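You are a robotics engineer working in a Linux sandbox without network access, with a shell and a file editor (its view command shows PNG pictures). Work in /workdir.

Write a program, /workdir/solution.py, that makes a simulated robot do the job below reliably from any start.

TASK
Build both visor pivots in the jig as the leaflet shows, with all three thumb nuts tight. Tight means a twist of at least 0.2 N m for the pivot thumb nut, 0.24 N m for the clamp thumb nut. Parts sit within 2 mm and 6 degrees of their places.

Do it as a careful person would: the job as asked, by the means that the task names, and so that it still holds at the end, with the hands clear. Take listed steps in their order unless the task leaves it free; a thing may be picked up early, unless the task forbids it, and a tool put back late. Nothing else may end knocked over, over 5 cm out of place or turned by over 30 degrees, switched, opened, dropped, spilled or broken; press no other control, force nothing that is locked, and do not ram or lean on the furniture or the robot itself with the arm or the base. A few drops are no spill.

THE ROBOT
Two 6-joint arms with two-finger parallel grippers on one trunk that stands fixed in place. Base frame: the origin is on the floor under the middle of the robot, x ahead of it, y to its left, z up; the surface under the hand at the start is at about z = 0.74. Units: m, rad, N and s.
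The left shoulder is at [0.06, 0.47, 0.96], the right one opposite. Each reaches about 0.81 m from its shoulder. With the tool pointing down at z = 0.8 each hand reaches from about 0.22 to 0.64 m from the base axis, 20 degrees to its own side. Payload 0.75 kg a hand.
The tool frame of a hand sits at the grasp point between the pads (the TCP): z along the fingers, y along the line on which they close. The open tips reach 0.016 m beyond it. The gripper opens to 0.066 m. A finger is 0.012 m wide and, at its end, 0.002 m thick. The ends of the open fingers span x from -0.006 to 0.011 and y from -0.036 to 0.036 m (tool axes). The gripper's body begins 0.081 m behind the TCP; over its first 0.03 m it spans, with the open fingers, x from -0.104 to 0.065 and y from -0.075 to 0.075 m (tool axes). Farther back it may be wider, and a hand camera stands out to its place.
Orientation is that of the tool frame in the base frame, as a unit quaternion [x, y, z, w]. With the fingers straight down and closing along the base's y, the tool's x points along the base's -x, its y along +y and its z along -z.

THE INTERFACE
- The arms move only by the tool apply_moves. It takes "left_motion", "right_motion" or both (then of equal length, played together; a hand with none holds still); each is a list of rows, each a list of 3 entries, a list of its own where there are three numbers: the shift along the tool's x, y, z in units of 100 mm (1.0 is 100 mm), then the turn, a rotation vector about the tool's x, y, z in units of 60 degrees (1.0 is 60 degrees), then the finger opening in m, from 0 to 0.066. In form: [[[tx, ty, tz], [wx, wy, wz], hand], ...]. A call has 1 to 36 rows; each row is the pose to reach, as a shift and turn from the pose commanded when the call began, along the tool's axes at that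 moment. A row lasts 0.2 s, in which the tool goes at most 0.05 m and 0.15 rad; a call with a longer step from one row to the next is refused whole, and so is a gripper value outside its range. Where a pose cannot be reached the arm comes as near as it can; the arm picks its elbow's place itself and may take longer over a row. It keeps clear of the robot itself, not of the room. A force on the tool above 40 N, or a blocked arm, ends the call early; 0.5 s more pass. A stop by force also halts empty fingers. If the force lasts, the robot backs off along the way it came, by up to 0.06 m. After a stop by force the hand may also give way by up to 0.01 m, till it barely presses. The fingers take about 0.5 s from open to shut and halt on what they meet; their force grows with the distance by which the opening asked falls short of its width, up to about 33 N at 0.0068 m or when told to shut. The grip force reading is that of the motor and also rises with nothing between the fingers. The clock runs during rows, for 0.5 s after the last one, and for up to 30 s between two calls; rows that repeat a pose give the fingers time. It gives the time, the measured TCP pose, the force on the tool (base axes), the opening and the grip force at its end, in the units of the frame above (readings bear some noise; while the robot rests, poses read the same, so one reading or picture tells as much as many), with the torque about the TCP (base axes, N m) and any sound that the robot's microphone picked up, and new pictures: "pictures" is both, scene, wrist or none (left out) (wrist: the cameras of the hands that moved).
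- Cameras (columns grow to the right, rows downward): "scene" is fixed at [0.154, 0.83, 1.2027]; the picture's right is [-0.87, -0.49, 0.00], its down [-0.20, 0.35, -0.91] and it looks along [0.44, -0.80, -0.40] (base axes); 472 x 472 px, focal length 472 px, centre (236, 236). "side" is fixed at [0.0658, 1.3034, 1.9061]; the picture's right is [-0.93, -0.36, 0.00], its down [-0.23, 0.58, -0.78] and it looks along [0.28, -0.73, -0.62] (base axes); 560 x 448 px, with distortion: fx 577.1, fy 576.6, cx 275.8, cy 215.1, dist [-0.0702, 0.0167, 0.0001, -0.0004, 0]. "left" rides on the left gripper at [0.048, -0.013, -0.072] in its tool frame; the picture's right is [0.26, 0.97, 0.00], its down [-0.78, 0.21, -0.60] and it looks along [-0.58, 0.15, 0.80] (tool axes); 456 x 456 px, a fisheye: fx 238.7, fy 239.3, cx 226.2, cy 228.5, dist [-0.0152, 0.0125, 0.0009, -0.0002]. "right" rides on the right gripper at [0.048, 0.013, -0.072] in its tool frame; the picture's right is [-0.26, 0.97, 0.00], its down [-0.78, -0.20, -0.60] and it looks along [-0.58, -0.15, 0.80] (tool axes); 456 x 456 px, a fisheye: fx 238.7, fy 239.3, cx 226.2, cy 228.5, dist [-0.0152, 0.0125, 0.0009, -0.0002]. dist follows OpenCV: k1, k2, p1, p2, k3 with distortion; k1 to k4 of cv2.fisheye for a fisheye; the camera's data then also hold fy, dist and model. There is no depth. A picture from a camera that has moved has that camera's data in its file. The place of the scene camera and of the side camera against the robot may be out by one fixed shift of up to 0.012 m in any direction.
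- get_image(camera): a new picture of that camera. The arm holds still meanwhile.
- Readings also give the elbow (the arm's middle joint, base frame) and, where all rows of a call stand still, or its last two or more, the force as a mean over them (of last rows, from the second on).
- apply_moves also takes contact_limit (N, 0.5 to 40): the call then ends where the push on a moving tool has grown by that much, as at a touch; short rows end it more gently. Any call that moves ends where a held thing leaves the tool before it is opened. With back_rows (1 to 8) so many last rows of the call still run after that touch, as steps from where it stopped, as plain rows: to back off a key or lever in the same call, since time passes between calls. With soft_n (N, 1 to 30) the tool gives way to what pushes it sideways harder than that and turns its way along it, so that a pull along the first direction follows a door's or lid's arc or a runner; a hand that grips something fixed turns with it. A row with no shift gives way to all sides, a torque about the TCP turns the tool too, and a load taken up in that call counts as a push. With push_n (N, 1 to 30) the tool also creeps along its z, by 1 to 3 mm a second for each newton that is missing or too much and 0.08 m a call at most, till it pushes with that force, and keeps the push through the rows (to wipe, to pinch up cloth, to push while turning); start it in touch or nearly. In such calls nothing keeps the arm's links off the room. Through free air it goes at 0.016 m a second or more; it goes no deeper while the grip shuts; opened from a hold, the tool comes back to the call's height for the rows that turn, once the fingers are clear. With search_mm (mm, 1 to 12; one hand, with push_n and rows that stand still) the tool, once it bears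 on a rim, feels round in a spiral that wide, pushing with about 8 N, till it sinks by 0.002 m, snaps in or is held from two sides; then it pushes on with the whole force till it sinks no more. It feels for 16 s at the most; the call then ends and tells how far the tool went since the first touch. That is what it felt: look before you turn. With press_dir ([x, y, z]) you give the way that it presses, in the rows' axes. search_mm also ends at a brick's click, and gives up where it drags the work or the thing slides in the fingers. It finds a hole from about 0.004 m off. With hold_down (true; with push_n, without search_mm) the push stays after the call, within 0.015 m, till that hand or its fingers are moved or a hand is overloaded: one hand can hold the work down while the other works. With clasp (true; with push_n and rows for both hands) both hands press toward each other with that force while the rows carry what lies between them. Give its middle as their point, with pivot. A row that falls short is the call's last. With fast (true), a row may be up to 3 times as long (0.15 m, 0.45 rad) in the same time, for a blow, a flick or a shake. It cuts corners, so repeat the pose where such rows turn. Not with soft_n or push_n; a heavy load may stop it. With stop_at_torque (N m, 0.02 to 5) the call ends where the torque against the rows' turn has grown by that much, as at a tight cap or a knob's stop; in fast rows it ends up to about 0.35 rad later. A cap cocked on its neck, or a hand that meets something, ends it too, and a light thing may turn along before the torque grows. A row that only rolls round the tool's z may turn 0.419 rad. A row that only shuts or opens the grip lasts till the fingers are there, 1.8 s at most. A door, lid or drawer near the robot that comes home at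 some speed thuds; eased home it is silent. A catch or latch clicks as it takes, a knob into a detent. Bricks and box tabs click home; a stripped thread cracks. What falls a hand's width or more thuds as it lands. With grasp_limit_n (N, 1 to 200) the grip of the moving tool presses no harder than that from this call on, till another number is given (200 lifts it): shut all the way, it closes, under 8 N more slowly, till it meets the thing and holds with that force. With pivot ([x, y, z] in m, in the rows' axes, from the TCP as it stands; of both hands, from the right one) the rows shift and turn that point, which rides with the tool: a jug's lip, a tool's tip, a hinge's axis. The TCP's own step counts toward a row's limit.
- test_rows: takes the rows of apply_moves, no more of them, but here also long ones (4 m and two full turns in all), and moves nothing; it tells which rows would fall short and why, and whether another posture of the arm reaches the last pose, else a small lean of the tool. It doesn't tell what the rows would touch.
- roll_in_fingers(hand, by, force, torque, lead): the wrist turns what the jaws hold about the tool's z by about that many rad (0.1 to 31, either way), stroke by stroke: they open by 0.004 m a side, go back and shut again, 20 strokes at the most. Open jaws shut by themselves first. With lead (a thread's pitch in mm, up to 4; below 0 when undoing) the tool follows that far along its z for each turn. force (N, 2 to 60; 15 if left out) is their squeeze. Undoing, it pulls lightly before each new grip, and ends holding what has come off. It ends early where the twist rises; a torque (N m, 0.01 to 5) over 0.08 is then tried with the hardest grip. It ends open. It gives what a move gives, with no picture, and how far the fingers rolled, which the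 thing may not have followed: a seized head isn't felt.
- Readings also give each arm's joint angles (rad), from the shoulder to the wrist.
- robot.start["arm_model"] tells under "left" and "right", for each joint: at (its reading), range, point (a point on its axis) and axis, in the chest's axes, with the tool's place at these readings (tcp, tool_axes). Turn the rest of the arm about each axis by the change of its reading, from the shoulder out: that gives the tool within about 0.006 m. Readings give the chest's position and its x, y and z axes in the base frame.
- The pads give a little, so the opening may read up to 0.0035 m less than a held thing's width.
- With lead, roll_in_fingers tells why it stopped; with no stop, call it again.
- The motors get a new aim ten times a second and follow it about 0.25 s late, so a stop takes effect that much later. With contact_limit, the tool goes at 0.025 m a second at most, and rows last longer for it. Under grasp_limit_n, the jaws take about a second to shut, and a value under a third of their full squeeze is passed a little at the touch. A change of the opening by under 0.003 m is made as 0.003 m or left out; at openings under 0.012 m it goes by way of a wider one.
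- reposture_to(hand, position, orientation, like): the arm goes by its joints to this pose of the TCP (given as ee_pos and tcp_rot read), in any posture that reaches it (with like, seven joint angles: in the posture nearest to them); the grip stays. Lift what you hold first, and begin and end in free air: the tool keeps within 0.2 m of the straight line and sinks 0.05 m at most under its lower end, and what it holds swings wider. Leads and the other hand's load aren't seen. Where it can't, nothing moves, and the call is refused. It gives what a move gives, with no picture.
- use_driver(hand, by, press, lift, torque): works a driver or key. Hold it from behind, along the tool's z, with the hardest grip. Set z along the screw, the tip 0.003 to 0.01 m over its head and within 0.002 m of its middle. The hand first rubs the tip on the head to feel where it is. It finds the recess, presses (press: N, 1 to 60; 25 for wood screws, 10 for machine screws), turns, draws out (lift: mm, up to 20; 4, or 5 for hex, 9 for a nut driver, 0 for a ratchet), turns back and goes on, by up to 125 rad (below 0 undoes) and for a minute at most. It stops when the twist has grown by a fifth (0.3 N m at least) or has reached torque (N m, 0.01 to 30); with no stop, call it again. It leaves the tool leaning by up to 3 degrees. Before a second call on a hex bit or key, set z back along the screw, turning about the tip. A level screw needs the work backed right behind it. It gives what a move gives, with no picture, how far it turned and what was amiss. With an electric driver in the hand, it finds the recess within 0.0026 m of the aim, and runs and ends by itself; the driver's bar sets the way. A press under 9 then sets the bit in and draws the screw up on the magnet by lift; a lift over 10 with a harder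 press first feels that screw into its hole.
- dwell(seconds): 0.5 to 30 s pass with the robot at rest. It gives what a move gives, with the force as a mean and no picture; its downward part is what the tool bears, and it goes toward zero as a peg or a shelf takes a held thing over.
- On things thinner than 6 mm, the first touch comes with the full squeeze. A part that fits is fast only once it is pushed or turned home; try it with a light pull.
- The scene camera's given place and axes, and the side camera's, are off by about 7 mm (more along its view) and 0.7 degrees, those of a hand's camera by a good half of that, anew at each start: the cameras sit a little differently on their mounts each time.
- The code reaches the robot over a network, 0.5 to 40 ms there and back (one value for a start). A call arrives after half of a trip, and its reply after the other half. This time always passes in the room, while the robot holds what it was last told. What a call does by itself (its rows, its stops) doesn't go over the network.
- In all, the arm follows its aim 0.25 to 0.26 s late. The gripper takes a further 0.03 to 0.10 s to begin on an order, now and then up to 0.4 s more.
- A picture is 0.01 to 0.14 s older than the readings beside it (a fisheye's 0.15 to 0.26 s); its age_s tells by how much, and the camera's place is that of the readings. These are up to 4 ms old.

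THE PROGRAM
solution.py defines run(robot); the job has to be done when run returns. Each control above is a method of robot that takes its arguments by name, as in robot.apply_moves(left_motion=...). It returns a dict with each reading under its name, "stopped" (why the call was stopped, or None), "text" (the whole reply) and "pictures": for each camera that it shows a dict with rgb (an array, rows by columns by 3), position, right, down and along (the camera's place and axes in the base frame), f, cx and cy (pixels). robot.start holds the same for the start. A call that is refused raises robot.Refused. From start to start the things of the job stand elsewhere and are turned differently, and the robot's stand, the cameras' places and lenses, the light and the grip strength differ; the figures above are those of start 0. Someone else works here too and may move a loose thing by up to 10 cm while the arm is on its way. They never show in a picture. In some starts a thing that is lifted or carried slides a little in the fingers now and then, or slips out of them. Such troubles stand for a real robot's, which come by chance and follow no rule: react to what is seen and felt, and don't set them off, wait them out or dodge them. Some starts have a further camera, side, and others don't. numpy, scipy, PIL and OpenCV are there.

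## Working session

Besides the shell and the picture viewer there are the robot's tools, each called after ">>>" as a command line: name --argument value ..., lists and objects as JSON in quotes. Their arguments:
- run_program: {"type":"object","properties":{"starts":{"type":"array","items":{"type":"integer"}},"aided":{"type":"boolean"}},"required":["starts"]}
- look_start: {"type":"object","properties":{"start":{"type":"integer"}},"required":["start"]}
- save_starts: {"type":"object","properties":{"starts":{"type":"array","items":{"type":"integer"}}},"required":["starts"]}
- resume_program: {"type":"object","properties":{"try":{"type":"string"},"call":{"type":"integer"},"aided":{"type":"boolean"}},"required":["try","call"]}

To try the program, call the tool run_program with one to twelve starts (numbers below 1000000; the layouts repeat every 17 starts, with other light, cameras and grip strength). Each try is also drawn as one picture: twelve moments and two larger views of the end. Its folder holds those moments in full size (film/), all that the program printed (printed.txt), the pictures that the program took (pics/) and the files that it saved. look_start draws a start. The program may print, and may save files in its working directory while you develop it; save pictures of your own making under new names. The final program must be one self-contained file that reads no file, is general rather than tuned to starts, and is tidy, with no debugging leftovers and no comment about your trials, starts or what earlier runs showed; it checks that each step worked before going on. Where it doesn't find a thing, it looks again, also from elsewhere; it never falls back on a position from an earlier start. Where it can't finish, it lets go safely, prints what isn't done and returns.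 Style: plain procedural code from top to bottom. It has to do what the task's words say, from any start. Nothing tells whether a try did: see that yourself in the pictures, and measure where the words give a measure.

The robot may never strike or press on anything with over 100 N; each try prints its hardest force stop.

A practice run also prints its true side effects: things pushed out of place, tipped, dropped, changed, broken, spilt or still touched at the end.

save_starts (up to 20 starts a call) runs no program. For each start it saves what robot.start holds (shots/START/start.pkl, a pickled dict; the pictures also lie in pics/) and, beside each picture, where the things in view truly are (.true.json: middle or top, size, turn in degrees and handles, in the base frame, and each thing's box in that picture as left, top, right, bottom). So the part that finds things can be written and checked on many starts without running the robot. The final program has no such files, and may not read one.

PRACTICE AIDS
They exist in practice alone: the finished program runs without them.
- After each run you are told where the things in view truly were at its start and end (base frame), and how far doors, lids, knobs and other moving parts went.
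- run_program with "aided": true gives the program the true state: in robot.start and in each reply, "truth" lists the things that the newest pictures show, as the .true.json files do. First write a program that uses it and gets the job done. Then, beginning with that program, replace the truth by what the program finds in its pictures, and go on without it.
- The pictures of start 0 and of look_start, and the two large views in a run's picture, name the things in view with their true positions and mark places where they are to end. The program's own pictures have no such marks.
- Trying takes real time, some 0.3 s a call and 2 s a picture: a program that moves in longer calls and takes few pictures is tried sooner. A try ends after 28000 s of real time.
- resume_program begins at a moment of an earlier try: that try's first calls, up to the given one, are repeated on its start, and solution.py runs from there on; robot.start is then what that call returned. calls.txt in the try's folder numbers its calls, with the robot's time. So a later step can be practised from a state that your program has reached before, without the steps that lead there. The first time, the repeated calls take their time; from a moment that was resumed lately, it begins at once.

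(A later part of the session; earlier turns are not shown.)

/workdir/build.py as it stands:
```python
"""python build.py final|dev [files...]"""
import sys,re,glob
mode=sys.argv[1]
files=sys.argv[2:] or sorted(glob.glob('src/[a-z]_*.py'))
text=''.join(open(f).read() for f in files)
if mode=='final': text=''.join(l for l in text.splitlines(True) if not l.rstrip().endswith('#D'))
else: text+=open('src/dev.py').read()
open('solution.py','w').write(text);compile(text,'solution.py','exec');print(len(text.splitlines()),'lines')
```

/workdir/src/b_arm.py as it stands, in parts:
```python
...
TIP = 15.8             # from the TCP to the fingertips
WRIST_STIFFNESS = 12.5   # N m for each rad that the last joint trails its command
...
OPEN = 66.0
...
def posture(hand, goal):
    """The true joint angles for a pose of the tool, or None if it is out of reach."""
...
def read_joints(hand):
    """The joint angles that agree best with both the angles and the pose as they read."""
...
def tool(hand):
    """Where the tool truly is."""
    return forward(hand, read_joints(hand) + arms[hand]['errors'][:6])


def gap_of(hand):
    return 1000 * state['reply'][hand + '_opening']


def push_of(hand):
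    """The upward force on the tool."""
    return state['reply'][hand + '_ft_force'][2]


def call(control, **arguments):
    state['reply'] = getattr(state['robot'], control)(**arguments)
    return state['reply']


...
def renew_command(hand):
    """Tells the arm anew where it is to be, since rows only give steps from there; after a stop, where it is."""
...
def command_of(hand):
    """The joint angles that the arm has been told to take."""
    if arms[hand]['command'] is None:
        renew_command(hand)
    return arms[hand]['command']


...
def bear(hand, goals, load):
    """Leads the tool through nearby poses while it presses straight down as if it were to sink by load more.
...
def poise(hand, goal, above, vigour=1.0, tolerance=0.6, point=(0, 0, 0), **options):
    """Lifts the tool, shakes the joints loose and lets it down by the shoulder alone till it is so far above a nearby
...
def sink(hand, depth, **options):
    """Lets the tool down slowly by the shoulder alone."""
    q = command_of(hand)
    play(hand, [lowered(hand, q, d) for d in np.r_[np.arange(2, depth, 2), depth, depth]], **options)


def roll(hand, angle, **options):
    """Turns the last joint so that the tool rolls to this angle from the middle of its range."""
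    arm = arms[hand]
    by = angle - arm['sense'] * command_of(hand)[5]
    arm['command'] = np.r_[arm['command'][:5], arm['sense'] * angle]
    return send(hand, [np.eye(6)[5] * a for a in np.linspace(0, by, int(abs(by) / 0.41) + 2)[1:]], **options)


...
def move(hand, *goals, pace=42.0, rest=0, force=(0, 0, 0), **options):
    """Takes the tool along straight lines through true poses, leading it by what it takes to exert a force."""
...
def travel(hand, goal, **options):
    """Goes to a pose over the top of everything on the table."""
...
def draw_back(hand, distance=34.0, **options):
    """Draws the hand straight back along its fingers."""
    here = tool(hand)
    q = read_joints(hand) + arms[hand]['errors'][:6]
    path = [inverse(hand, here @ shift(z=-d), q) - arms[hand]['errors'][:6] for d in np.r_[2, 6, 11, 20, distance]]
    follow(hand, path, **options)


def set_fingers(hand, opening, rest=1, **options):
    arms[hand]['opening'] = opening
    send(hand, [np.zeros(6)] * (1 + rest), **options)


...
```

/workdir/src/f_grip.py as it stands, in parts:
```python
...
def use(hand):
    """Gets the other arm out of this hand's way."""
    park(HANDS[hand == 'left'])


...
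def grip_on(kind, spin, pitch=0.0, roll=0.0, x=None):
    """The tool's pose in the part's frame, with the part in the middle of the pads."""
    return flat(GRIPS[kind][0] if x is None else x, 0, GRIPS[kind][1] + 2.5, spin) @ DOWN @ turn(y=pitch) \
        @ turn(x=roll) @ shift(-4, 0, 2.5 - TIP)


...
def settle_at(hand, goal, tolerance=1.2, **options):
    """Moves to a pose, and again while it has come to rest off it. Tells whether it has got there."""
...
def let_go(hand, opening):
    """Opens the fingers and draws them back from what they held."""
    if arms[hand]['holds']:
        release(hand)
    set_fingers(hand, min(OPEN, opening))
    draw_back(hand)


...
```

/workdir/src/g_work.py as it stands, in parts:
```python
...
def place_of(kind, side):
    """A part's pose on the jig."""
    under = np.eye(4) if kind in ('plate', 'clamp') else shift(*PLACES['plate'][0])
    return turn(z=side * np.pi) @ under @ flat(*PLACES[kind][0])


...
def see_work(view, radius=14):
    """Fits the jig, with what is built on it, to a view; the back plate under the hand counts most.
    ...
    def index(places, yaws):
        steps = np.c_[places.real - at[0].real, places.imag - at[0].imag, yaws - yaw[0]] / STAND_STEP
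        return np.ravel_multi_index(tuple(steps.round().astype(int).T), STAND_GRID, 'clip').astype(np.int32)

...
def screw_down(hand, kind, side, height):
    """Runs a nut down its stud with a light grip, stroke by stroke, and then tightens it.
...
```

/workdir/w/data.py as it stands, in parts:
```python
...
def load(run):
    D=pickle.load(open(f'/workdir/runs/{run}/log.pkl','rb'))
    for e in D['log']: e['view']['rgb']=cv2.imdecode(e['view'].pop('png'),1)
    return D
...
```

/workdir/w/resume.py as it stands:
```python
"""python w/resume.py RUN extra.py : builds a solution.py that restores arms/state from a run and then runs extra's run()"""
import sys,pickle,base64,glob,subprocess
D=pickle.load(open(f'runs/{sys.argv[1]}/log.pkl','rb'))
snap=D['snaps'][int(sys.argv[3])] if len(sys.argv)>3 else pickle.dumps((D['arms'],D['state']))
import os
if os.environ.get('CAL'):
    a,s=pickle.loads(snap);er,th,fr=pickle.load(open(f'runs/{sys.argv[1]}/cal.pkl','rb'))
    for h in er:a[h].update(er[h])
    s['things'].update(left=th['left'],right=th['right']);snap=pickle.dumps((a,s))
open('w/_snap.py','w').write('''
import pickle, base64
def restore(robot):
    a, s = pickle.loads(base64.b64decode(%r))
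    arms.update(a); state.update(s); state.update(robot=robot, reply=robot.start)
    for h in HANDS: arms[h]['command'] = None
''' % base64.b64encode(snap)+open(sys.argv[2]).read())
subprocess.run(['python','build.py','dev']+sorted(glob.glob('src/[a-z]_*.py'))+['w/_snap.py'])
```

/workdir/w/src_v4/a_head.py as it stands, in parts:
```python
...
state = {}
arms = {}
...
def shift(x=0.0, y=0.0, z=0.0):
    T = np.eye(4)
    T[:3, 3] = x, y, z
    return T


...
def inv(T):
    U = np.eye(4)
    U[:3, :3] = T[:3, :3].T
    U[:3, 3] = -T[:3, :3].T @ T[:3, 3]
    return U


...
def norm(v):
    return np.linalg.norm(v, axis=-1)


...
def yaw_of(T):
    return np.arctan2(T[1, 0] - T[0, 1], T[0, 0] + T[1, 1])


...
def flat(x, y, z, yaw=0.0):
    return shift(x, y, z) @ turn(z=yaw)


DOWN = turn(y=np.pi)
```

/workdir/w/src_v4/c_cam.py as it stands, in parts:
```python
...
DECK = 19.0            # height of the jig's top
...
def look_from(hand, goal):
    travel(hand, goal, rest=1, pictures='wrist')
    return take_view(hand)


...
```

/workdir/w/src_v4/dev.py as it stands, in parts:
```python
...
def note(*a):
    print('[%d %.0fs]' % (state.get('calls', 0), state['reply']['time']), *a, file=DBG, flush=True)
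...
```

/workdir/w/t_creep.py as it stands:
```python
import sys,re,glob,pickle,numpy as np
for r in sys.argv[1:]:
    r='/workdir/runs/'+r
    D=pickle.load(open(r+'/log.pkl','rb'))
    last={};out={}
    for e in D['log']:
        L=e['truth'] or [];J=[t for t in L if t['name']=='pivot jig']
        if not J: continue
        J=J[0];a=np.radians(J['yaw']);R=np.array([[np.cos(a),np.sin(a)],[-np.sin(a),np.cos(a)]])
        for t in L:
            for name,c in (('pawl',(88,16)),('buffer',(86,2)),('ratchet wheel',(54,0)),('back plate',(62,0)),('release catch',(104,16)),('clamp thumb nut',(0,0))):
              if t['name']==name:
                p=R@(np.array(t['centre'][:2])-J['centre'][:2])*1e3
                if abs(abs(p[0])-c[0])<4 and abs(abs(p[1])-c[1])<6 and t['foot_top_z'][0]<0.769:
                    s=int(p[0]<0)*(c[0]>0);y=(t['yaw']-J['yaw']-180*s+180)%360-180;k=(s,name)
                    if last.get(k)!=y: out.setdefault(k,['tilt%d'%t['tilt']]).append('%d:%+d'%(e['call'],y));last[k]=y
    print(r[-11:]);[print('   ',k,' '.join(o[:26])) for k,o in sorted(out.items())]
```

```bash
cd /workdir; export OMP_NUM_THREADS=1 OPENBLAS_NUM_THREADS=1; for s in 41 42 45 54 55 43 44 48 50 51 52 57; do echo "== $s"; awk '/===== \(.clamp/{f=1} /===== \(.pawl., 1/{f=0} f' runs/018_start$s/dbg.txt | grep "twist\|stopped\|rolled" | tail -n +5 | sed -e 's/.*twist /t /' -e 's/.*rolled.*\] /R/' -e "s/.*stopped in row \([0-9]*\).*/STOP\1/" | awk '{if($1=="t") printf "%s(%s) ",$3,$4; else printf "%s ",$0}'; echo; done; grep -h "stopped in" runs/018_start50/dbg.txt | head -3 | cut -c1-400
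```

```text
== 41
R30.4 R30.4 R30.4 STOP4 R30.7 0.28(0.28) 0.2(0.18) 0.25(0.28) 0.34(0.31) 0.44(0.47) 
== 42
R30.6 R30.6 R30.9 STOP4 R30.6 0.29(0.3) 0.39(0.42) 0.47(0.51) 
== 45
R30.4 R30.4 R30.4 STOP4 R30.4 0.2(0.18) 0.23(0.22) 0.31(0.29) 0.52(0.53) 
== 54
R30.8 R31.1 R31.1 STOP3 R30.5 0.44(0.41) 
== 55
R30.6 R30.6 R30.6 STOP4 R30.6 0.28(0.26) 0.39(0.38) 0.51(0.47) 
== 43
R30.4 R30.4 R30.4 STOP5 R30.7 0.21(0.27) 0.36(0.3) 0.31(0.39) 0.27(0.28) 0.4(0.46) 0.41(0.4) 0.48(0.5) 
== 44
R30.8 R31.2 R31.0 STOP3 R30.4 0.19(0.16) 0.16(0.15) 0.31(0.26) 0.26(0.24) 0.24(0.22) 0.22(0.06) 0.23(0.07) 0.21(0.18) 0.22(0.2) 0.32(0.31) 0.39(0.41) 0.46(0.4) 
== 48
R31.2 R31.2 R30.4 STOP3 R30.4 0.12(0.03) 0.25(0.23) 0.33(0.32) 0.24(0.19) 0.25(0.21) 0.49(0.45) 
== 50
R31.0 R31.2 R30.5 STOP3 R30.5 0.24(0.24) 0.35(0.34) 0.37(0.37) 0.33(0.3) 0.38(0.4) 0.35(0.29) 0.2(0.2) 0.27(0.32) 0.35(0.32) 0.39(0.42) 0.45(0.47) 
== 51
R31.4 R30.4 R30.4 STOP3 R30.4 0.28(0.21) 0.28(0.3) 0.22(0.23) 0.34(0.27) 0.32(0.28) 0.22(0.24) 0.41(0.33) 0.27(0.27) 0.24(0.25) 0.25(0.35) 0.4(0.42) 0.42(0.44) 0.47(0.55) 
== 52
R30.4 R30.4 R30.4 STOP4 R31.1 0.42(0.33) 
== 57
R30.7 R31.2 R31.0 STOP3 R30.7 0.21(0.3) 0.27(0.3) 0.22(0.25) 0.35(0.36) 0.34(0.37) 0.35(0.32) 0.34(0.43) 0.4(0.5) 0.35(0.33) 0.26(0.27) 0.26(0.29) 0.25(0.2) 0.3(0.31) 0.39(0.44) 0.43(0.5) 
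[48 138s]   > apply_moves ['stopped in row 5 (left hand): the force on the tool passed its limit at 40 N (the readings are from after the stop); the commanded pose is now the measured one']
[50 140s]   > apply_moves ['stopped in row 6 (left hand): the force on the tool passed its limit at 40 N (the readings are from after the stop); the commanded pose is now the measured one']
[64 166s]   > apply_moves ['stopped in row 5 (right hand): the force on the tool passed its limit at 40 N (the readings are from after the stop); the commanded pose is now the measured one']
```

```bash
cd /workdir; export OMP_NUM_THREADS=1 OPENBLAS_NUM_THREADS=1; cat > w/t_tilt.py <<'E'
import sys,re,glob,pickle,numpy as np
for r in sorted(glob.glob('/workdir/runs/%s*'%sys.argv[1])):
    D=pickle.load(open(r+'/log.pkl','rb'))
    last={};out={}
    for e in D['log']:
        L=e['truth'] or [];J=[t for t in L if t['name']=='pivot jig']
        if not J: continue
        J=J[0];a=np.radians(J['yaw']);R=np.array([[np.cos(a),np.sin(a)],[-np.sin(a),np.cos(a)]])
        for t in L:
            for name,c in (('back plate',(62,0)),('clamp thumb nut',(0,0)),('pivot jig',(0,0))):
              if t['name']==name:
                p=R@(np.array(t['centre'][:2])-J['centre'][:2])*1e3
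                if abs(abs(p[0])-c[0])<4 and abs(abs(p[1])-c[1])<6 and t['foot_top_z'][0]<0.769:
                    s=int(p[0]<0)*(c[0]>0);y=(t['tilt'],*[round(v*1e3)-700 for v in t['foot_top_z']]);k=name[:5]+str(s)
                    if last.get(k)!=y: out.setdefault(k,[]).append('%d:t%d/%d-%d'%(e['call'],*y));last[k]=y
    print(r[-11:])
    for k,o in sorted(out.items()): print('   ',k,len(o),' '.join(o[:12]))
    if len(sys.argv)>2: print(t)
E
python w/t_tilt.py 018 | cut -c1-200;  python w/t_tilt.py 018_start50 1 | tail -1
```

```text
018_start41
    back 0 2 324:t0/59-97 329:t0/59-96
    back 1 3 347:t0/65-103 354:t1/60-98 359:t0/59-96
    clamp0 2 447:t0/68-84 455:t0/67-83
    pivot0 1 22:t0/40-83
018_start42
    back 0 4 149:t0/64-102 154:t0/65-103 162:t0/61-98 167:t0/59-96
    back 1 2 125:t1/60-98 130:t0/59-96
    clamp0 2 272:t0/68-84 280:t0/67-83
    pivot0 1 22:t0/40-83
018_start43
    back 0 2 106:t0/59-97 111:t0/59-96
    back 1 2 63:t1/60-98 68:t0/59-96
    clamp0 2 202:t0/68-84 210:t0/67-83
    pivot0 1 22:t0/40-83
018_start44
    back 0 3 71:t0/65-103 76:t0/60-97 81:t0/59-96
    back 1 1 117:t0/59-96
    clamp0 2 215:t0/68-84 223:t0/67-83
    pivot0 1 22:t0/40-83
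018_start45
    back 0 2 126:t0/60-97 131:t0/59-96
    back 1 2 81:t0/59-97 86:t0/59-96
    clamp0 2 219:t0/68-84 227:t0/67-83
    pivot0 1 22:t0/40-83
018_start48
    back 0 2 72:t1/60-98 77:t0/59-96
    back 1 6 111:t0/65-102 116:t0/59-96 587:t0/59-97 595:t0/59-96 775:t0/59-97 781:t0/59-96
    clamp0 2 212:t0/68-84 220:t0/67-83
    pivot0 1 22:t0/40-83
018_start50
    back 0 2 126:t1/59-97 131:t0/59-96
    back 1 3 96:t0/65-103 102:t0/61-98 107:t0/59-96
    clamp0 2 215:t0/68-84 223:t0/67-83
    pivot0 1 22:t0/40-83
018_start51
    back 0 3 190:t0/65-103 194:t1/59-97 199:t0/59-96
    back 1 2 164:t0/60-98 169:t0/59-96
    clamp0 2 275:t0/68-84 283:t0/67-83
    pivot0 1 22:t0/40-83
018_start52
    back 0 2 84:t1/59-98 89:t0/59-96
    back 1 2 107:t0/60-98 112:t0/59-96
    clamp0 2 187:t0/68-84 195:t0/67-83
    pivot0 1 22:t0/40-83
018_start54
    back 0 2 93:t0/60-98 98:t0/59-96
    back 1 2 114:t0/59-97 119:t0/59-96
    clamp0 2 211:t0/68-84 219:t0/67-83
    pivot0 1 22:t0/40-83
018_start55
    back 0 3 462:t0/65-103 465:t0/60-98 470:t0/59-96
    back 1 4 410:t2/65-105 415:t0/65-103 418:t1/60-98 423:t0/59-96
    clamp0 2 542:t0/68-84 550:t0/67-83
    pivot0 1 22:t0/40-83
018_start57
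    back 0 4 122:t1/63-101 126:t0/59-96 302:t0/59-97 307:t0/59-96
    back 1 5 86:t0/65-103 89:t1/61-99 95:t0/65-103 100:t1/61-99 105:t0/59-96
    clamp0 2 213:t0/68-84 221:t0/67-83
    pivot0 1 22:t0/40-83
{'name': 'grey parts board', 'centre': [0.44, 0.355, 0.744], 'size': [0.24, 0.25, 0.008], 'yaw': -90.0, 'tilt': 0, 'foot_top_z': [0.74, 0.748]}
```

```bash
cd /workdir; export OMP_NUM_THREADS=1 OPENBLAS_NUM_THREADS=1; python - <<'E'
import pickle
D=pickle.load(open('runs/021_start48/log.pkl','rb'))
for e in D['log']:
    L=e['truth'] or []
    print(e['call'],[(t['name'][:5],t['yaw'],t['tilt']) for t in L if t['name'] in('clamp thumb nut','pivot jig','pawl','back plate') and abs(t['centre'][1]-.176)<.1])
print([t for t in L if t['name']=='clamp thumb nut'])
E
python w/t_creep.py 018_start50 018_start57 | grep clamp; cat runs/018_start50/printed.txt; ls runs/018_start50
```

```text
384 [('pivot', 120.0, 0), ('back ', 120.0, 0), ('pawl', 122.0, 0), ('back ', -59.0, 0), ('pawl', -62.0, 0), ('clamp', 96.0, 0)]
385 [('pivot', 120.0, 0), ('back ', 120.0, 0), ('pawl', 122.0, 0), ('back ', -59.0, 0), ('pawl', -62.0, 0), ('clamp', 96.0, 0)]
387 [('pivot', 120.0, 0), ('back ', 120.0, 0), ('pawl', 122.0, 0), ('back ', -59.0, 0), ('pawl', -62.0, 0), ('clamp', 96.0, 0)]
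396 [('pivot', 120.0, 0), ('back ', 120.0, 0), ('pawl', 119.0, 0), ('back ', -60.0, 0), ('pawl', -62.0, 0), ('clamp', 96.0, 0)]
398 [('pivot', 120.0, 0), ('back ', 120.0, 0), ('pawl', 119.0, 0), ('back ', -60.0, 0), ('pawl', -62.0, 0), ('clamp', 96.0, 0)]
407 [('pivot', 120.0, 0), ('back ', 120.0, 0), ('pawl', 120.0, 0), ('back ', -60.0, 0), ('pawl', -62.0, 0), ('clamp', 97.0, 0)]
414 [('pivot', 120.0, 0), ('back ', 120.0, 0), ('pawl', 120.0, 0), ('back ', -60.0, 0), ('pawl', -62.0, 0), ('clamp', 100.0, 0)]
426 [('pivot', 120.0, 0), ('back ', 120.0, 0), ('pawl', 120.0, 0), ('back ', -60.0, 0), ('pawl', -62.0, 0), ('clamp', 100.0, 0)]
437 [('pivot', 120.0, 0), ('back ', 120.0, 0), ('pawl', 121.0, 0), ('back ', -60.0, 0), ('pawl', -63.0, 0), ('clamp', 101.0, 0)]
439 [('pivot', 120.0, 0), ('back ', 120.0, 0), ('pawl', 121.0, 0), ('back ', -60.0, 0), ('pawl', -63.0, 0), ('clamp', 101.0, 0)]
[{'name': 'clamp thumb nut', 'centre': [0.406, 0.176, 0.775], 'size': [0.032, 0.032, 0.016], 'yaw': 101.0, 'tilt': 0, 'foot_top_z': [0.767, 0.783]}]
    (0, 'clamp thumb nut') tilt0 215:+30 223:+79 233:+41 250:+29 272:+30 319:+31 336:+32 341:+33 362:+34 386:+35 420:+36 448:+37 486:+38 491:+39 500:+38 533:+41 540:+42 554:+43 600:+44 636:+43 672:+46 725:+47 765:+48
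    (0, 'clamp thumb nut') tilt0 213:+73 221:+124 230:+104 251:+85 302:+86 330:+87 343:+88 413:+89 442:+90 447:+91 459:+90 512:+92 519:+93 530:+94 538:+93 545:+94 554:+93 641:+94 665:+95 714:+96 722:+97 746:+98 789:+99 825:+100 845:+99
Mishap: the cover does not go onto its pin
Both pivots are built and all three nuts are tight.
calls.txt
dbg.txt
film
film.png
log.pkl
pics
printed.txt
solution.py
```

```bash
cd /workdir; export OMP_NUM_THREADS=1 OPENBLAS_NUM_THREADS=1; cat > w/x_clamp.py <<'E'
def tyaw():
    L=state['reply'].get('truth') or []
    J=[t for t in L if t['name']=='pivot jig']
    if not J: return None
    J=J[0]
    return [(t['name'][:5],(t['yaw']-J['yaw']+90)%180-90 if t['name']!='clamp thumb nut' else t['yaw']-J['yaw']) for t in L if t['name'] in('clamp thumb nut','pawl','back plate') and norm(np.array(t['centre'][:2])-J['centre'][:2])<.1]
def over_clamp(hand, spin=None):
    return min((state['things']['jig'] @ place_of('clamp', 0) @ grip_on('clamp', s) for s in np.radians([0, 90, 180, 270])), key=lambda T: abs(posture(hand,T)[5]) if posture(hand,T) is not None else 9)
def look(hand,label):
    arms[hand]['opening']=OPEN
    v=look_from(hand,over_clamp(hand)@shift(z=-45)); see_work(v); note('LOOK',label,tyaw())
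def press(hand, secs):
    arms[hand]['opening'] = 0
    T = state['things']['jig'] @ shift(0, 40, DECK + TIP)
    T = flat(*T[:3, 3], yaw_of(tool(hand) @ DOWN)) @ DOWN
    travel(hand, T @ shift(z=-25)); renew_command(hand)
    poise(hand, T, 3, 1, 3); sink(hand, 8)
    note('  press', push_of(hand))
    call('dwell', seconds=secs)
    draw_back(hand); look(hand,'pressed %d'%secs)
def curve(hand, n, d, limit):
    arm=arms[hand]; arm['opening']=46
    G=over_clamp(hand); travel(hand,G@shift(z=-25)); settle_at(hand,G); renew_command(hand)
    set_fingers(hand,0,grasp_limit_n=200); bear(hand,[tool(hand)],None)
    q0=arm['sense']*read_joints(hand)[5]
    for k in range(n):
        angle=arm['sense']*command_of(hand)[5]+d
        roll(hand,angle,pictures='wrist')
        q=arm['sense']*read_joints(hand)[5]; felt=WRIST_STIFFNESS*(angle-q)
        note('  CURVE wrist %.1f felt %.2f Tz %.2f gap %.1f'%(np.degrees(q-q0),felt,state['reply'][hand+'_torque'][2],gap_of(hand)),tyaw())
        if abs(felt)>limit: break
    bear(hand,[tool(hand)],None); let_go(hand,46); look(hand,'after curve')
def run(robot):
    restore(robot); state['surveys'] = 1
    hand='left'; use(hand)
    look(hand,'start')
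    for k in range(4): press(hand,30)
    curve(hand,30,0.03,0.75)
    for k in range(3): press(hand,30)
    curve(hand,6,-0.03,0.75)
E
python w/resume.py 018_start48 w/x_clamp.py 382
```

```text
2081 lines
```

>>> resume_program --try "018_start48" --call 382 --aided true

```text
start 48: the program ran to its end; ended at 1134 s after 106 calls; force stops 0; side effects: none; picture: runs/022_start48/film.png
truly, at the start (base frame, m): pivot jig middle [0.473, 0.122, 0.761], turned 119.0 degrees; back plate middle [0.356, 0.385, 0.766], turned -135.0 degrees; ratchet wheel middle [0.427, 0.505, 0.752], turned -177.0 degrees; pawl middle [0.586, 0.518, 0.744], turned 3.0 degrees; buffer middle [0.414, 0.603, 0.744], turned 157.0 degrees; release catch middle [0.487, 0.322, 0.748], turned -174.0 degrees; pivot cover middle [0.52, 0.405, 0.752], turned 88.0 degrees; back plate middle [0.397, -0.161, 0.766], turned -166.0 degrees; ratchet wheel middle [0.423, -0.083, 0.752], turned -91.0 degrees; pawl middle [0.566, -0.192, 0.744], turned -87.0 degrees; buffer middle [0.519, -0.241, 0.752], turned 87.0 degrees; release catch middle [0.304, -0.251, 0.756], turned 37.0 degrees; pivot cover middle [0.497, -0.109, 0.752], turned -93.0 degrees; pivot thumb nut middle [0.587, 0.469, 0.745], turned -147.0 degrees; pivot thumb nut middle [0.496, -0.199, 0.753], turned -91.0 degrees; clamp thumb nut middle [0.475, -0.287, 0.753], turned -65.0 degrees
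truly, at the end (base frame, m): pivot jig middle [0.406, 0.176, 0.761], turned 120.0 degrees; back plate middle [0.375, 0.229, 0.778], turned 120.0 degrees; ratchet wheel middle [0.427, 0.505, 0.752], turned -177.0 degrees; pawl middle [0.35, 0.245, 0.772], turned 127.0 degrees; buffer middle [0.362, 0.249, 0.772], turned 162.0 degrees; release catch middle [0.487, 0.322, 0.748], turned -174.0 degrees; pivot cover middle [0.52, 0.405, 0.752], turned 88.0 degrees; back plate middle [0.437, 0.122, 0.778], turned -60.0 degrees; ratchet wheel middle [0.423, -0.083, 0.752], turned -91.0 degrees; pawl middle [0.465, 0.108, 0.772], turned -62.0 degrees; buffer middle [0.451, 0.103, 0.772], turned 175.0 degrees; release catch middle [0.305, -0.251, 0.756], turned 37.0 degrees; pivot cover middle [0.498, -0.11, 0.752], turned -93.0 degrees; pivot thumb nut middle [0.587, 0.469, 0.745], turned -147.0 degrees; pivot thumb nut middle [0.496, -0.2, 0.753], turned -91.0 degrees; clamp thumb nut middle [0.406, 0.176, 0.775], turned 99.0 degrees
```

```bash
cd /workdir; grep "LOOK\|CURVE\|press\|Error\|>" runs/022_start48/dbg.txt | cut -c1-200; cat runs/022_start48/printed.txt | tail
```

```text
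[384 800s] LOOK start [('back ', 0.0), ('pawl', 2.0), ('back ', 1.0), ('pawl', -2.0), ('clamp', -24.0)]
[388 807s]   press 11.3
[391 841s] LOOK pressed 30 [('back ', 0.0), ('pawl', 4.0), ('back ', 0.0), ('pawl', -2.0), ('clamp', -20.0)]
[395 848s]   press 10.5
[398 881s] LOOK pressed 30 [('back ', 0.0), ('pawl', 4.0), ('back ', 0.0), ('pawl', -2.0), ('clamp', -18.0)]
[402 888s]   press 11.0
[405 922s] LOOK pressed 30 [('back ', 0.0), ('pawl', 4.0), ('back ', 0.0), ('pawl', -2.0), ('clamp', -15.0)]
[409 929s]   press 11.4
[412 963s] LOOK pressed 30 [('back ', 0.0), ('pawl', 4.0), ('back ', 0.0), ('pawl', -2.0), ('clamp', -14.0)]
[419 970s]   CURVE wrist 0.5 felt 0.27 Tz 0.16 gap 30.0 [('back ', 0.0), ('pawl', 4.0), ('back ', 0.0), ('pawl', -2.0), ('clamp', -14.0)]
[420 971s]   CURVE wrist 2.8 felt 0.16 Tz 0.15 gap 30.0 [('back ', 0.0), ('pawl', 4.0), ('back ', 0.0), ('pawl', -2.0), ('clamp', -16.0)]
[421 972s]   CURVE wrist 4.3 felt 0.19 Tz 0.09 gap 30.0 [('back ', 0.0), ('pawl', 5.0), ('back ', 0.0), ('pawl', -2.0), ('clamp', -18.0)]
[422 972s]   CURVE wrist 6.0 felt 0.20 Tz 0.17 gap 30.0 [('back ', 0.0), ('pawl', 6.0), ('back ', 0.0), ('pawl', -2.0), ('clamp', -19.0)]
[423 973s]   CURVE wrist 7.9 felt 0.17 Tz 0.18 gap 30.0 [('back ', 0.0), ('pawl', 6.0), ('back ', 0.0), ('pawl', -2.0), ('clamp', -21.0)]
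[424 974s]   CURVE wrist 9.3 felt 0.23 Tz 0.18 gap 30.0 [('back ', 0.0), ('pawl', 6.0), ('back ', 0.0), ('pawl', -2.0), ('clamp', -23.0)]
[425 975s]   CURVE wrist 11.1 felt 0.21 Tz 0.20 gap 30.0 [('back ', 0.0), ('pawl', 6.0), ('back ', 0.0), ('pawl', -2.0), ('clamp', -24.0)]
[426 976s]   CURVE wrist 12.8 felt 0.22 Tz 0.24 gap 30.0 [('back ', 0.0), ('pawl', 6.0), ('back ', 0.0), ('pawl', -2.0), ('clamp', -26.0)]
[427 976s]   CURVE wrist 14.2 felt 0.28 Tz 0.28 gap 30.0 [('back ', 0.0), ('pawl', 6.0), ('back ', 1.0), ('pawl', -2.0), ('clamp', -27.0)]
[428 977s]   CURVE wrist 15.7 felt 0.33 Tz 0.32 gap 30.0 [('back ', 0.0), ('pawl', 6.0), ('back ', 1.0), ('pawl', -2.0), ('clamp', -29.0)]
[429 978s]   CURVE wrist 17.7 felt 0.28 Tz 0.30 gap 30.0 [('back ', 0.0), ('pawl', 6.0), ('back ', 1.0), ('pawl', -2.0), ('clamp', -30.0)]
[430 978s]   CURVE wrist 18.6 felt 0.45 Tz 0.46 gap 30.0 [('back ', 0.0), ('pawl', 6.0), ('back ', 1.0), ('pawl', -2.0), ('clamp', -31.0)]
[431 979s]   CURVE wrist 20.8 felt 0.34 Tz 0.35 gap 30.2 [('back ', 0.0), ('pawl', 6.0), ('back ', 1.0), ('pawl', -1.0), ('clamp', -33.0)]
[432 980s]   CURVE wrist 22.1 felt 0.43 Tz 0.46 gap 30.2 [('back ', 0.0), ('pawl', 6.0), ('back ', 1.0), ('pawl', -1.0), ('clamp', -34.0)]
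[433 981s]   CURVE wrist 24.4 felt 0.31 Tz 0.35 gap 30.2 [('back ', 0.0), ('pawl', 6.0), ('back ', 1.0), ('pawl', -1.0), ('clamp', -36.0)]
[434 982s]   CURVE wrist 25.4 felt 0.48 Tz 0.48 gap 30.2 [('back ', 0.0), ('pawl', 6.0), ('back ', 1.0), ('pawl', -1.0), ('clamp', -37.0)]
[435 982s]   CURVE wrist 27.6 felt 0.37 Tz 0.43 gap 30.2 [('back ', 0.0), ('pawl', 6.0), ('back ', 1.0), ('pawl', -1.0), ('clamp', -39.0)]
[436 983s]   CURVE wrist 28.9 felt 0.46 Tz 0.56 gap 30.4 [('back ', 0.0), ('pawl', 6.0), ('back ', 1.0), ('pawl', -1.0), ('clamp', -40.0)]
[437 984s]   CURVE wrist 30.8 felt 0.41 Tz 0.49 gap 30.4 [('back ', 0.0), ('pawl', 6.0), ('back ', 1.0), ('pawl', -1.0), ('clamp', -41.0)]
[438 984s]   CURVE wrist 32.4 felt 0.45 Tz 0.51 gap 30.4 [('back ', 0.0), ('pawl', 6.0), ('back ', 1.0), ('pawl', -1.0), ('clamp', -42.0)]
[439 985s]   CURVE wrist 33.9 felt 0.49 Tz 0.56 gap 30.4 [('back ', 0.0), ('pawl', 6.0), ('back ', 1.0), ('pawl', -1.0), ('clamp', -43.0)]
[440 986s]   CURVE wrist 35.7 felt 0.47 Tz 0.57 gap 30.4 [('back ', 0.0), ('pawl', 6.0), ('back ', 1.0), ('pawl', -1.0), ('clamp', -44.0)]
[441 987s]   CURVE wrist 37.0 felt 0.57 Tz 0.58 gap 30.4 [('back ', 0.0), ('pawl', 6.0), ('back ', 1.0), ('pawl', -1.0), ('clamp', -45.0)]
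[442 988s]   CURVE wrist 38.9 felt 0.53 Tz 0.57 gap 30.6 [('back ', 0.0), ('pawl', 6.0), ('back ', 1.0), ('pawl', -1.0), ('clamp', -45.0)]
[443 988s]   CURVE wrist 40.4 felt 0.57 Tz 0.59 gap 30.8 [('back ', 0.0), ('pawl', 6.0), ('back ', 1.0), ('pawl', -1.0), ('clamp', -46.0)]
[444 989s]   CURVE wrist 42.2 felt 0.56 Tz 0.56 gap 30.8 [('back ', 0.0), ('pawl', 6.0), ('back ', 1.0), ('pawl', -1.0), ('clamp', -46.0)]
[445 990s]   CURVE wrist 44.6 felt 0.42 Tz 0.43 gap 30.8 [('back ', 0.0), ('pawl', 6.0), ('back ', 1.0), ('pawl', -1.0), ('clamp', -47.0)]
[446 990s]   CURVE wrist 46.2 felt 0.44 Tz 0.47 gap 30.8 [('back ', 0.0), ('pawl', 6.0), ('back ', 1.0), ('pawl', -1.0), ('clamp', -47.0)]
[447 991s]   CURVE wrist 48.1 felt 0.40 Tz 0.47 gap 30.8 [('back ', 0.0), ('pawl', 6.0), ('back ', 1.0), ('pawl', -1.0), ('clamp', -47.0)]
[448 992s]   CURVE wrist 49.8 felt 0.40 Tz 0.45 gap 30.8 [('back ', 0.0), ('pawl', 6.0), ('back ', 1.0), ('pawl', -1.0), ('clamp', -47.0)]
[452 998s] LOOK after curve [('back ', 0.0), ('pawl', 6.0), ('back ', 1.0), ('pawl', -1.0), ('clamp', -47.0)]
[456 1004s]   press 10.5
[459 1038s] LOOK pressed 30 [('back ', 0.0), ('pawl', 7.0), ('back ', 0.0), ('pawl', -2.0), ('clamp', -38.0)]
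[463 1045s]   press 10.6
[466 1079s] LOOK pressed 30 [('back ', 0.0), ('pawl', 7.0), ('back ', 0.0), ('pawl', -2.0), ('clamp', -32.0)]
[470 1086s]   press 11.9
[473 1119s] LOOK pressed 30 [('back ', 0.0), ('pawl', 7.0), ('back ', 0.0), ('pawl', -2.0), ('clamp', -30.0)]
[479 1126s]   CURVE wrist -0.2 felt -0.30 Tz -0.31 gap 30.8 [('back ', 0.0), ('pawl', 7.0), ('back ', 0.0), ('pawl', -2.0), ('clamp', -30.0)]
[480 1126s]   CURVE wrist -1.9 felt -0.32 Tz -0.41 gap 30.8 [('back ', 0.0), ('pawl', 7.0), ('back ', 0.0), ('pawl', -2.0), ('clamp', -28.0)]
[481 1127s]   CURVE wrist -3.2 felt -0.40 Tz -0.40 gap 30.8 [('back ', 0.0), ('pawl', 7.0), ('back ', 0.0), ('pawl', -2.0), ('clamp', -27.0)]
[482 1128s]   CURVE wrist -5.5 felt -0.27 Tz -0.32 gap 30.8 [('back ', 0.0), ('pawl', 7.0), ('back ', 0.0), ('pawl', -2.0), ('clamp', -25.0)]
[483 1129s]   CURVE wrist -7.4 felt -0.23 Tz -0.35 gap 30.8 [('back ', 0.0), ('pawl', 7.0), ('back ', 0.0), ('pawl', -2.0), ('clamp', -23.0)]
[484 1130s]   CURVE wrist -9.2 felt -0.21 Tz -0.24 gap 30.8 [('back ', 0.0), ('pawl', 7.0), ('back ', 0.0), ('pawl', -2.0), ('clamp', -21.0)]
[488 1134s] LOOK after curve [('back ', 0.0), ('pawl', 7.0), ('back ', 0.0), ('pawl', -2.0), ('clamp', -21.0)]
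```

```bash
cd /workdir; export OMP_NUM_THREADS=1 OPENBLAS_NUM_THREADS=1; cat > w/t_reg.py <<'E'
import sys,re,glob,pickle,numpy as np
np.set_printoptions(suppress=True,precision=2,linewidth=200)
for lab,rs in (('creep','018_start43 018_start44 018_start48 018_start50 018_start51 018_start52 018_start57 017_start35 017_start36 017_start40'),('still','018_start41 018_start42 018_start45 018_start54 018_start55')):
  for r in rs.split():
    D=pickle.load(open('/workdir/runs/'+r+'/log.pkl','rb'));txt=open('/workdir/runs/'+r+'/dbg.txt').read()
    c1=int(re.search(r"\[(\d+) \d+s\] ===== \('pawl', 1",txt)[1]);hand=re.findall(r"take (\w+) clamp",txt)[-1]
    P={0:[],1:[]};C=[]
    for e in D['log']:
        L=e['truth'] or [];J=[t for t in L if t['name']=='pivot jig']
        if not J or e['call']<c1: continue
        J=J[0];a=np.radians(J['yaw']);R=np.array([[np.cos(a),np.sin(a)],[-np.sin(a),np.cos(a)]]);J0=J
        for t in L:
            p=R@(np.array(t['centre'][:2])-J['centre'][:2])*1e3
            if t['name']=='back plate':
                s=int(p[0]<0);P[s].append(np.r_[p*(1-2*s),(t['yaw']-J['yaw']+90)%180-90])
            if t['name']=='clamp thumb nut': C.append(np.r_[p,t['tilt']])
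    print(lab,r[-2:],int(r[-2:])%17,hand,J0['centre'][:2],J0['yaw'],np.mean(P[0],0),np.mean(P[1],0),np.mean(C,0))
E
python w/t_reg.py
```

```text
creep 43 9 left [0.458, 0.118] -127.0 [62.21 -0.49  0.03] [61.61  0.59  0.01] [-0.01 -0.    0.  ]
creep 44 10 left [0.381, 0.119] 172.0 [62.59  0.14  0.01] [61.52  0.57  0.  ] [0. 0. 0.]
creep 48 14 left [0.406, 0.176] 120.0 [61.88  0.07  0.  ] [62.28 -0.12  0.07] [0. 0. 0.]
creep 50 16 left [0.399, 0.024] -92.0 [61.56 -0.16  0.  ] [62.02  0.19 -0.45] [0. 0. 0.]
creep 51 0 right [0.403, -0.026] -54.0 [61.98 -0.09 -0.  ] [61.56 -0.18  0.  ] [0. 0. 0.]
creep 52 1 right [0.401, -0.05] 129.0 [61.12 -0.32 -0.25] [62.11 -0.64 -0.48] [0. 0. 0.]
creep 57 6 left [0.406, 0.031] -94.0 [61.86 -0.19  0.29] [62.19  0.39  0.22] [0. 0. 0.]
creep 35 1 right [0.387, -0.048] 152.0 [62.11 -0.36 -0.13] [62.18  0.19 -0.02] [0. 0. 0.]
creep 36 2 left [0.481, 0.202] -156.0 [62.24 -0.35 -1.  ] [61.64 -0.08 -0.88] [0. 0. 0.]
creep 40 6 left [0.399, 0.034] -94.0 [62.2  -0.66  0.  ] [62.13  0.33  0.  ] [0. 0. 0.]
still 41 7 left [0.364, 0.049] -159.0 [62.03  0.8  -0.03] [61.95  0.6  -0.03] [0. 0. 0.]
still 42 8 right [0.399, -0.023] -86.0 [62.13 -0.26  0.  ] [62.14 -0.22  0.  ] [0. 0. 0.]
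still 45 11 left [0.421, 0.167] -178.0 [62.02 -0.54  0.  ] [62.03 -0.16 -0.72] [0. 0. 0.]
still 54 3 left [0.403, 0.141] -13.0 [61.61 -0.14 -0.23] [62.09 -0.47 -0.01] [0. 0. 0.]
still 55 4 right [0.397, -0.04] -79.0 [61.98 -0.84  0.  ] [62.17  0.14  0.  ] [0. 0. 0.]
```

```bash
cd /workdir; export OMP_NUM_THREADS=1 OPENBLAS_NUM_THREADS=1; python - <<'E'
s=open('w/x_clamp.py').read()
s=s[:s.index('def run(robot)')]
s+='''
def grip_clamp(hand):
    arms[hand]['opening']=46
    G=over_clamp(hand); travel(hand,G@shift(z=-25)); settle_at(hand,G,2); renew_command(hand)
    set_fingers(hand,0,grasp_limit_n=200); bear(hand,[tool(hand)],None)
def clamp_yaw(): return [v for k,v in tyaw() if k=='clamp'][0]
def turn_clamp(hand,deg):
    grip_clamp(hand)
    roll(hand,arms[hand]['sense']*command_of(hand)[5]+np.radians(deg))
    note('   turned',deg,'felt %.2f'%(WRIST_STIFFNESS*arms[hand]['sense']*(command_of(hand)[5]-read_joints(hand)[5])))
    bear(hand,[tool(hand)],None); let_go(hand,46); look(hand,'turned %d'%deg)
def nudge(hand,side,dx,dy,dyaw=0):
    arms[hand]['opening']=OPEN
    P=state['things']['jig']@place_of('plate',side)
    G=min((grip_on('plate',s) for s in (0,np.pi)),key=lambda G:abs(posture(hand,P@G)[5]) if posture(hand,P@G) is not None else 9)
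    travel(hand,P@G@shift(z=-25)); settle_at(hand,P@G); set_fingers(hand,0,grasp_limit_n=200); bear(hand,[tool(hand)],None)
    T=tool(hand); U=P@flat(dx,dy,0,dyaw)@inv(P)@T
    move(hand,U,rest=1); note('   nudged',side,(inv(P)@tool(hand)-inv(P)@T)[:3,3])
    bear(hand,[tool(hand)],None); let_go(hand,OPEN)
def run(robot):
    restore(robot); state['surveys'] = 1
    hand='left'; use(hand)
    look(hand,'start')
    for nudges in ([],[],[(0,0,2)],[(0,0,-2)],[(1,0,2)],[(1,0,-2)],[(0,2,0),(1,2,0)],[(0,-2,0),(1,-2,0)]):
        turn_clamp(hand,-75)
        for n in nudges: nudge(hand,*n)
        look(hand,'nudged %s'%nudges)
        turn_clamp(hand,clamp_yaw()+36)
        press(hand,25)
'''
open('w/x_clamp2.py','w').write(s)
E
python w/resume.py 018_start48 w/x_clamp2.py 382
```

```text
2102 lines
```

>>> resume_program --try "018_start48" --call 382 --aided true

```text
start 48: the program ran to its end; ended at 1413 s after 311 calls; force stops 0; side effects: none; picture: runs/023_start48/film.png
truly, at the start (base frame, m): pivot jig middle [0.473, 0.122, 0.761], turned 119.0 degrees; back plate middle [0.356, 0.385, 0.766], turned -135.0 degrees; ratchet wheel middle [0.427, 0.505, 0.752], turned -177.0 degrees; pawl middle [0.586, 0.518, 0.744], turned 3.0 degrees; buffer middle [0.414, 0.603, 0.744], turned 157.0 degrees; release catch middle [0.487, 0.322, 0.748], turned -174.0 degrees; pivot cover middle [0.52, 0.405, 0.752], turned 88.0 degrees; back plate middle [0.397, -0.161, 0.766], turned -166.0 degrees; ratchet wheel middle [0.423, -0.083, 0.752], turned -91.0 degrees; pawl middle [0.566, -0.192, 0.744], turned -87.0 degrees; buffer middle [0.519, -0.241, 0.752], turned 87.0 degrees; release catch middle [0.304, -0.251, 0.756], turned 37.0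 degrees; pivot cover middle [0.497, -0.109, 0.752], turned -93.0 degrees; pivot thumb nut middle [0.587, 0.469, 0.745], turned -147.0 degrees; pivot thumb nut middle [0.496, -0.199, 0.753], turned -91.0 degrees; clamp thumb nut middle [0.475, -0.287, 0.753], turned -65.0 degrees
truly, at the end (base frame, m): pivot jig middle [0.406, 0.176, 0.761], turned 120.0 degrees; back plate middle [0.376, 0.229, 0.778], turned 120.0 degrees; ratchet wheel middle [0.427, 0.505, 0.752], turned -177.0 degrees; pawl middle [0.35, 0.244, 0.772], turned 127.0 degrees; buffer middle [0.362, 0.249, 0.772], turned 172.0 degrees; release catch middle [0.487, 0.322, 0.748], turned -174.0 degrees; pivot cover middle [0.52, 0.405, 0.752], turned 88.0 degrees; back plate middle [0.437, 0.122, 0.778], turned -60.0 degrees; ratchet wheel middle [0.423, -0.083, 0.752], turned -91.0 degrees; pawl middle [0.464, 0.107, 0.772], turned -59.0 degrees; buffer middle [0.451, 0.102, 0.772], turned 174.0 degrees; release catch middle [0.305, -0.251, 0.756], turned 37.0 degrees; pivot cover middle [0.498, -0.11, 0.752], turned -93.0 degrees; pivot thumb nut middle [0.587, 0.469, 0.745], turned -147.0 degrees; pivot thumb nut middle [0.496, -0.2, 0.753], turned -91.0 degrees; clamp thumb nut middle [0.406, 0.176, 0.775], turned 86.0 degrees
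```

```bash
cd /workdir; grep "LOOK\|CURVE\|turned\|nudged\|Error\|>" runs/023_start48/dbg.txt | sed "s/[(',)]//g" | cut -c1-200; cat runs/023_start48/printed.txt | tail
```

```text
[384 800s] LOOK start [back  0.0 pawl 2.0 back  1.0 pawl -2.0 clamp -24.0]
[390 807s]    turned -75 felt -0.20
[394 813s] LOOK turned -75 [back  0.0 pawl 2.0 back  1.0 pawl -2.0 clamp 51.0]
[395 814s] LOOK nudged [] [back  0.0 pawl 2.0 back  1.0 pawl -2.0 clamp 51.0]
[401 822s]    turned 87.0 felt 0.55
[405 829s] LOOK turned 87 [back  0.0 pawl 3.0 back  1.0 pawl -2.0 clamp -26.0]
[412 864s] LOOK pressed 25 [back  0.0 pawl 3.0 back  1.0 pawl -2.0 clamp -26.0]
[418 872s]    turned -75 felt -0.15
[422 879s] LOOK turned -75 [back  0.0 pawl 3.0 back  1.0 pawl -2.0 clamp 29.0]
[423 880s] LOOK nudged [] [back  0.0 pawl 3.0 back  1.0 pawl -2.0 clamp 29.0]
[429 887s]    turned 65.0 felt 0.42
[433 893s] LOOK turned 65 [back  0.0 pawl 4.0 back  1.0 pawl -2.0 clamp -23.0]
[440 928s] LOOK pressed 25 [back  0.0 pawl 4.0 back  1.0 pawl -2.0 clamp -23.0]
[446 935s]    turned -75 felt -0.25
[450 942s] LOOK turned -75 [back  0.0 pawl 4.0 back  1.0 pawl -2.0 clamp 52.0]
[458 951s]    nudged 0 [-0.3  0.5 -0.1]
[462 956s] LOOK nudged [0 0 2] [back  0.0 pawl 4.0 back  1.0 pawl -2.0 clamp 52.0]
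[470 965s]    turned 88.0 felt 0.45
[474 972s] LOOK turned 88 [back  0.0 pawl 5.0 back  1.0 pawl -2.0 clamp -25.0]
[481 1007s] LOOK pressed 25 [back  0.0 pawl 5.0 back  1.0 pawl -2.0 clamp -25.0]
[487 1014s]    turned -75 felt -0.16
[491 1021s] LOOK turned -75 [back  0.0 pawl 5.0 back  1.0 pawl -2.0 clamp 29.0]
[497 1028s]    nudged 0 [ 0.2 -0.3  0.1]
[501 1033s] LOOK nudged [0 0 -2] [back  0.0 pawl 5.0 back  1.0 pawl -2.0 clamp 29.0]
[508 1041s]    turned 65.0 felt 0.48
[512 1047s] LOOK turned 65 [back  0.0 pawl 5.0 back  1.0 pawl -2.0 clamp -21.0]
[519 1082s] LOOK pressed 25 [back  0.0 pawl 5.0 back  1.0 pawl -2.0 clamp -21.0]
[525 1089s]    turned -75 felt -0.23
[529 1096s] LOOK turned -75 [back  0.0 pawl 6.0 back  1.0 pawl -2.0 clamp 54.0]
[536 1104s]    nudged 1 [ 0.3  0.1 -0. ]
[540 1110s] LOOK nudged [1 0 2] [back  0.0 pawl 6.0 back  0.0 pawl -2.0 clamp 54.0]
[546 1117s]    turned 90.0 felt 0.56
[550 1124s] LOOK turned 90 [back  0.0 pawl 6.0 back  0.0 pawl -2.0 clamp -26.0]
[557 1159s] LOOK pressed 25 [back  0.0 pawl 6.0 back  0.0 pawl -2.0 clamp -26.0]
[563 1166s]    turned -75 felt -0.15
[567 1173s] LOOK turned -75 [back  0.0 pawl 6.0 back  0.0 pawl -2.0 clamp 29.0]
[574 1181s]    nudged 1 [-0.4 -0.6  0.1]
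[578 1187s] LOOK nudged [1 0 -2] [back  0.0 pawl 6.0 back  0.0 pawl -2.0 clamp 29.0]
[584 1193s]    turned 65.0 felt 0.54
[588 1199s] LOOK turned 65 [back  0.0 pawl 6.0 back  0.0 pawl -2.0 clamp -32.0]
[595 1235s] LOOK pressed 25 [back  0.0 pawl 6.0 back  0.0 pawl -1.0 clamp -30.0]
[601 1242s]    turned -75 felt -0.11
[605 1248s] LOOK turned -75 [back  0.0 pawl 5.0 back  0.0 pawl -1.0 clamp 30.0]
[612 1256s]    nudged 0 [ 0.2  0.2 -0.2]
[622 1268s]    nudged 1 [ 0.5  0.2 -0.1]
[626 1273s] LOOK nudged [0 2 0 1 2 0] [back  0.0 pawl 6.0 back  0.0 pawl -2.0 clamp 30.0]
[633 1281s]    turned 66.0 felt 0.36
[637 1287s] LOOK turned 66 [back  0.0 pawl 6.0 back  0.0 pawl -2.0 clamp -22.0]
[644 1323s] LOOK pressed 25 [back  0.0 pawl 6.0 back  0.0 pawl -1.0 clamp -22.0]
[652 1332s]    turned -75 felt -0.19
[656 1338s] LOOK turned -75 [back  0.0 pawl 6.0 back  0.0 pawl 0.0 clamp 52.0]
[661 1344s]    nudged 0 [-0.5 -0.2 -0.2]
[672 1357s]    nudged 1 [-0.4 -0.4  0.5]
[676 1363s] LOOK nudged [0 -2 0 1 -2 0] [back  0.0 pawl 7.0 back  0.0 pawl 0.0 clamp 52.0]
[682 1371s]    turned 88.0 felt 0.57
[686 1378s] LOOK turned 88 [back  0.0 pawl 7.0 back  0.0 pawl 1.0 clamp -34.0]
[693 1413s] LOOK pressed 25 [back  0.0 pawl 7.0 back  0.0 pawl 1.0 clamp -34.0]
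```

```bash
cd /workdir; export OMP_NUM_THREADS=1 OPENBLAS_NUM_THREADS=1; python - <<'E'
s=open('w/x_clamp2.py').read()
s=s[:s.index('def run(robot)')]
s+='''
def run(robot):
    restore(robot); state['surveys'] = 1
    hand='left'; use(hand)
    look(hand,'start')
    turn_clamp(hand,25); press(hand,15)
    for k in range(3):
        turn_clamp(hand,-75)
        grip_clamp(hand); screw_down(hand,'clamp',0,1.2); bear(hand,[tool(hand)],None); let_go(hand,46); look(hand,'screwed'); press(hand,15)
    for k in range(2):
        turn_clamp(hand,-60)
        curve(hand,int((clamp_yaw()+34)/2.86),0.05,0.5); press(hand,15)
'''
open('w/x_clamp3.py','w').write(s)
E
python w/resume.py 018_start48 w/x_clamp3.py 382
```

```text
2104 lines
```

>>> resume_program --try "018_start48" --call 382 --aided true

```text
start 48: the program ran to its end; ended at 1216 s after 264 calls; force stops 0; side effects: none; picture: runs/024_start48/film.png
truly, at the start (base frame, m): pivot jig middle [0.473, 0.122, 0.761], turned 119.0 degrees; back plate middle [0.356, 0.385, 0.766], turned -135.0 degrees; ratchet wheel middle [0.427, 0.505, 0.752], turned -177.0 degrees; pawl middle [0.586, 0.518, 0.744], turned 3.0 degrees; buffer middle [0.414, 0.603, 0.744], turned 157.0 degrees; release catch middle [0.487, 0.322, 0.748], turned -174.0 degrees; pivot cover middle [0.52, 0.405, 0.752], turned 88.0 degrees; back plate middle [0.397, -0.161, 0.766], turned -166.0 degrees; ratchet wheel middle [0.423, -0.083, 0.752], turned -91.0 degrees; pawl middle [0.566, -0.192, 0.744], turned -87.0 degrees; buffer middle [0.519, -0.241, 0.752], turned 87.0 degrees; release catch middle [0.304, -0.251, 0.756], turned 37.0 degrees; pivot cover middle [0.497, -0.109, 0.752], turned -93.0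 degrees; pivot thumb nut middle [0.587, 0.469, 0.745], turned -147.0 degrees; pivot thumb nut middle [0.496, -0.199, 0.753], turned -91.0 degrees; clamp thumb nut middle [0.475, -0.287, 0.753], turned -65.0 degrees
truly, at the end (base frame, m): pivot jig middle [0.406, 0.176, 0.761], turned 120.0 degrees; back plate middle [0.375, 0.23, 0.778], turned 120.0 degrees; ratchet wheel middle [0.427, 0.505, 0.752], turned -177.0 degrees; pawl middle [0.35, 0.245, 0.772], turned 126.0 degrees; buffer middle [0.362, 0.249, 0.772], turned 165.0 degrees; release catch middle [0.487, 0.322, 0.748], turned -174.0 degrees; pivot cover middle [0.52, 0.405, 0.752], turned 88.0 degrees; back plate middle [0.437, 0.122, 0.778], turned -59.0 degrees; ratchet wheel middle [0.423, -0.083, 0.752], turned -91.0 degrees; pawl middle [0.464, 0.108, 0.772], turned -62.0 degrees; buffer middle [0.451, 0.102, 0.772], turned 176.0 degrees; release catch middle [0.305, -0.251, 0.756], turned 37.0 degrees; pivot cover middle [0.498, -0.11, 0.752], turned -93.0 degrees; pivot thumb nut middle [0.587, 0.469, 0.745], turned -147.0 degrees; pivot thumb nut middle [0.496, -0.2, 0.753], turned -91.0 degrees; clamp thumb nut middle [0.406, 0.176, 0.775], turned 95.0 degrees
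```

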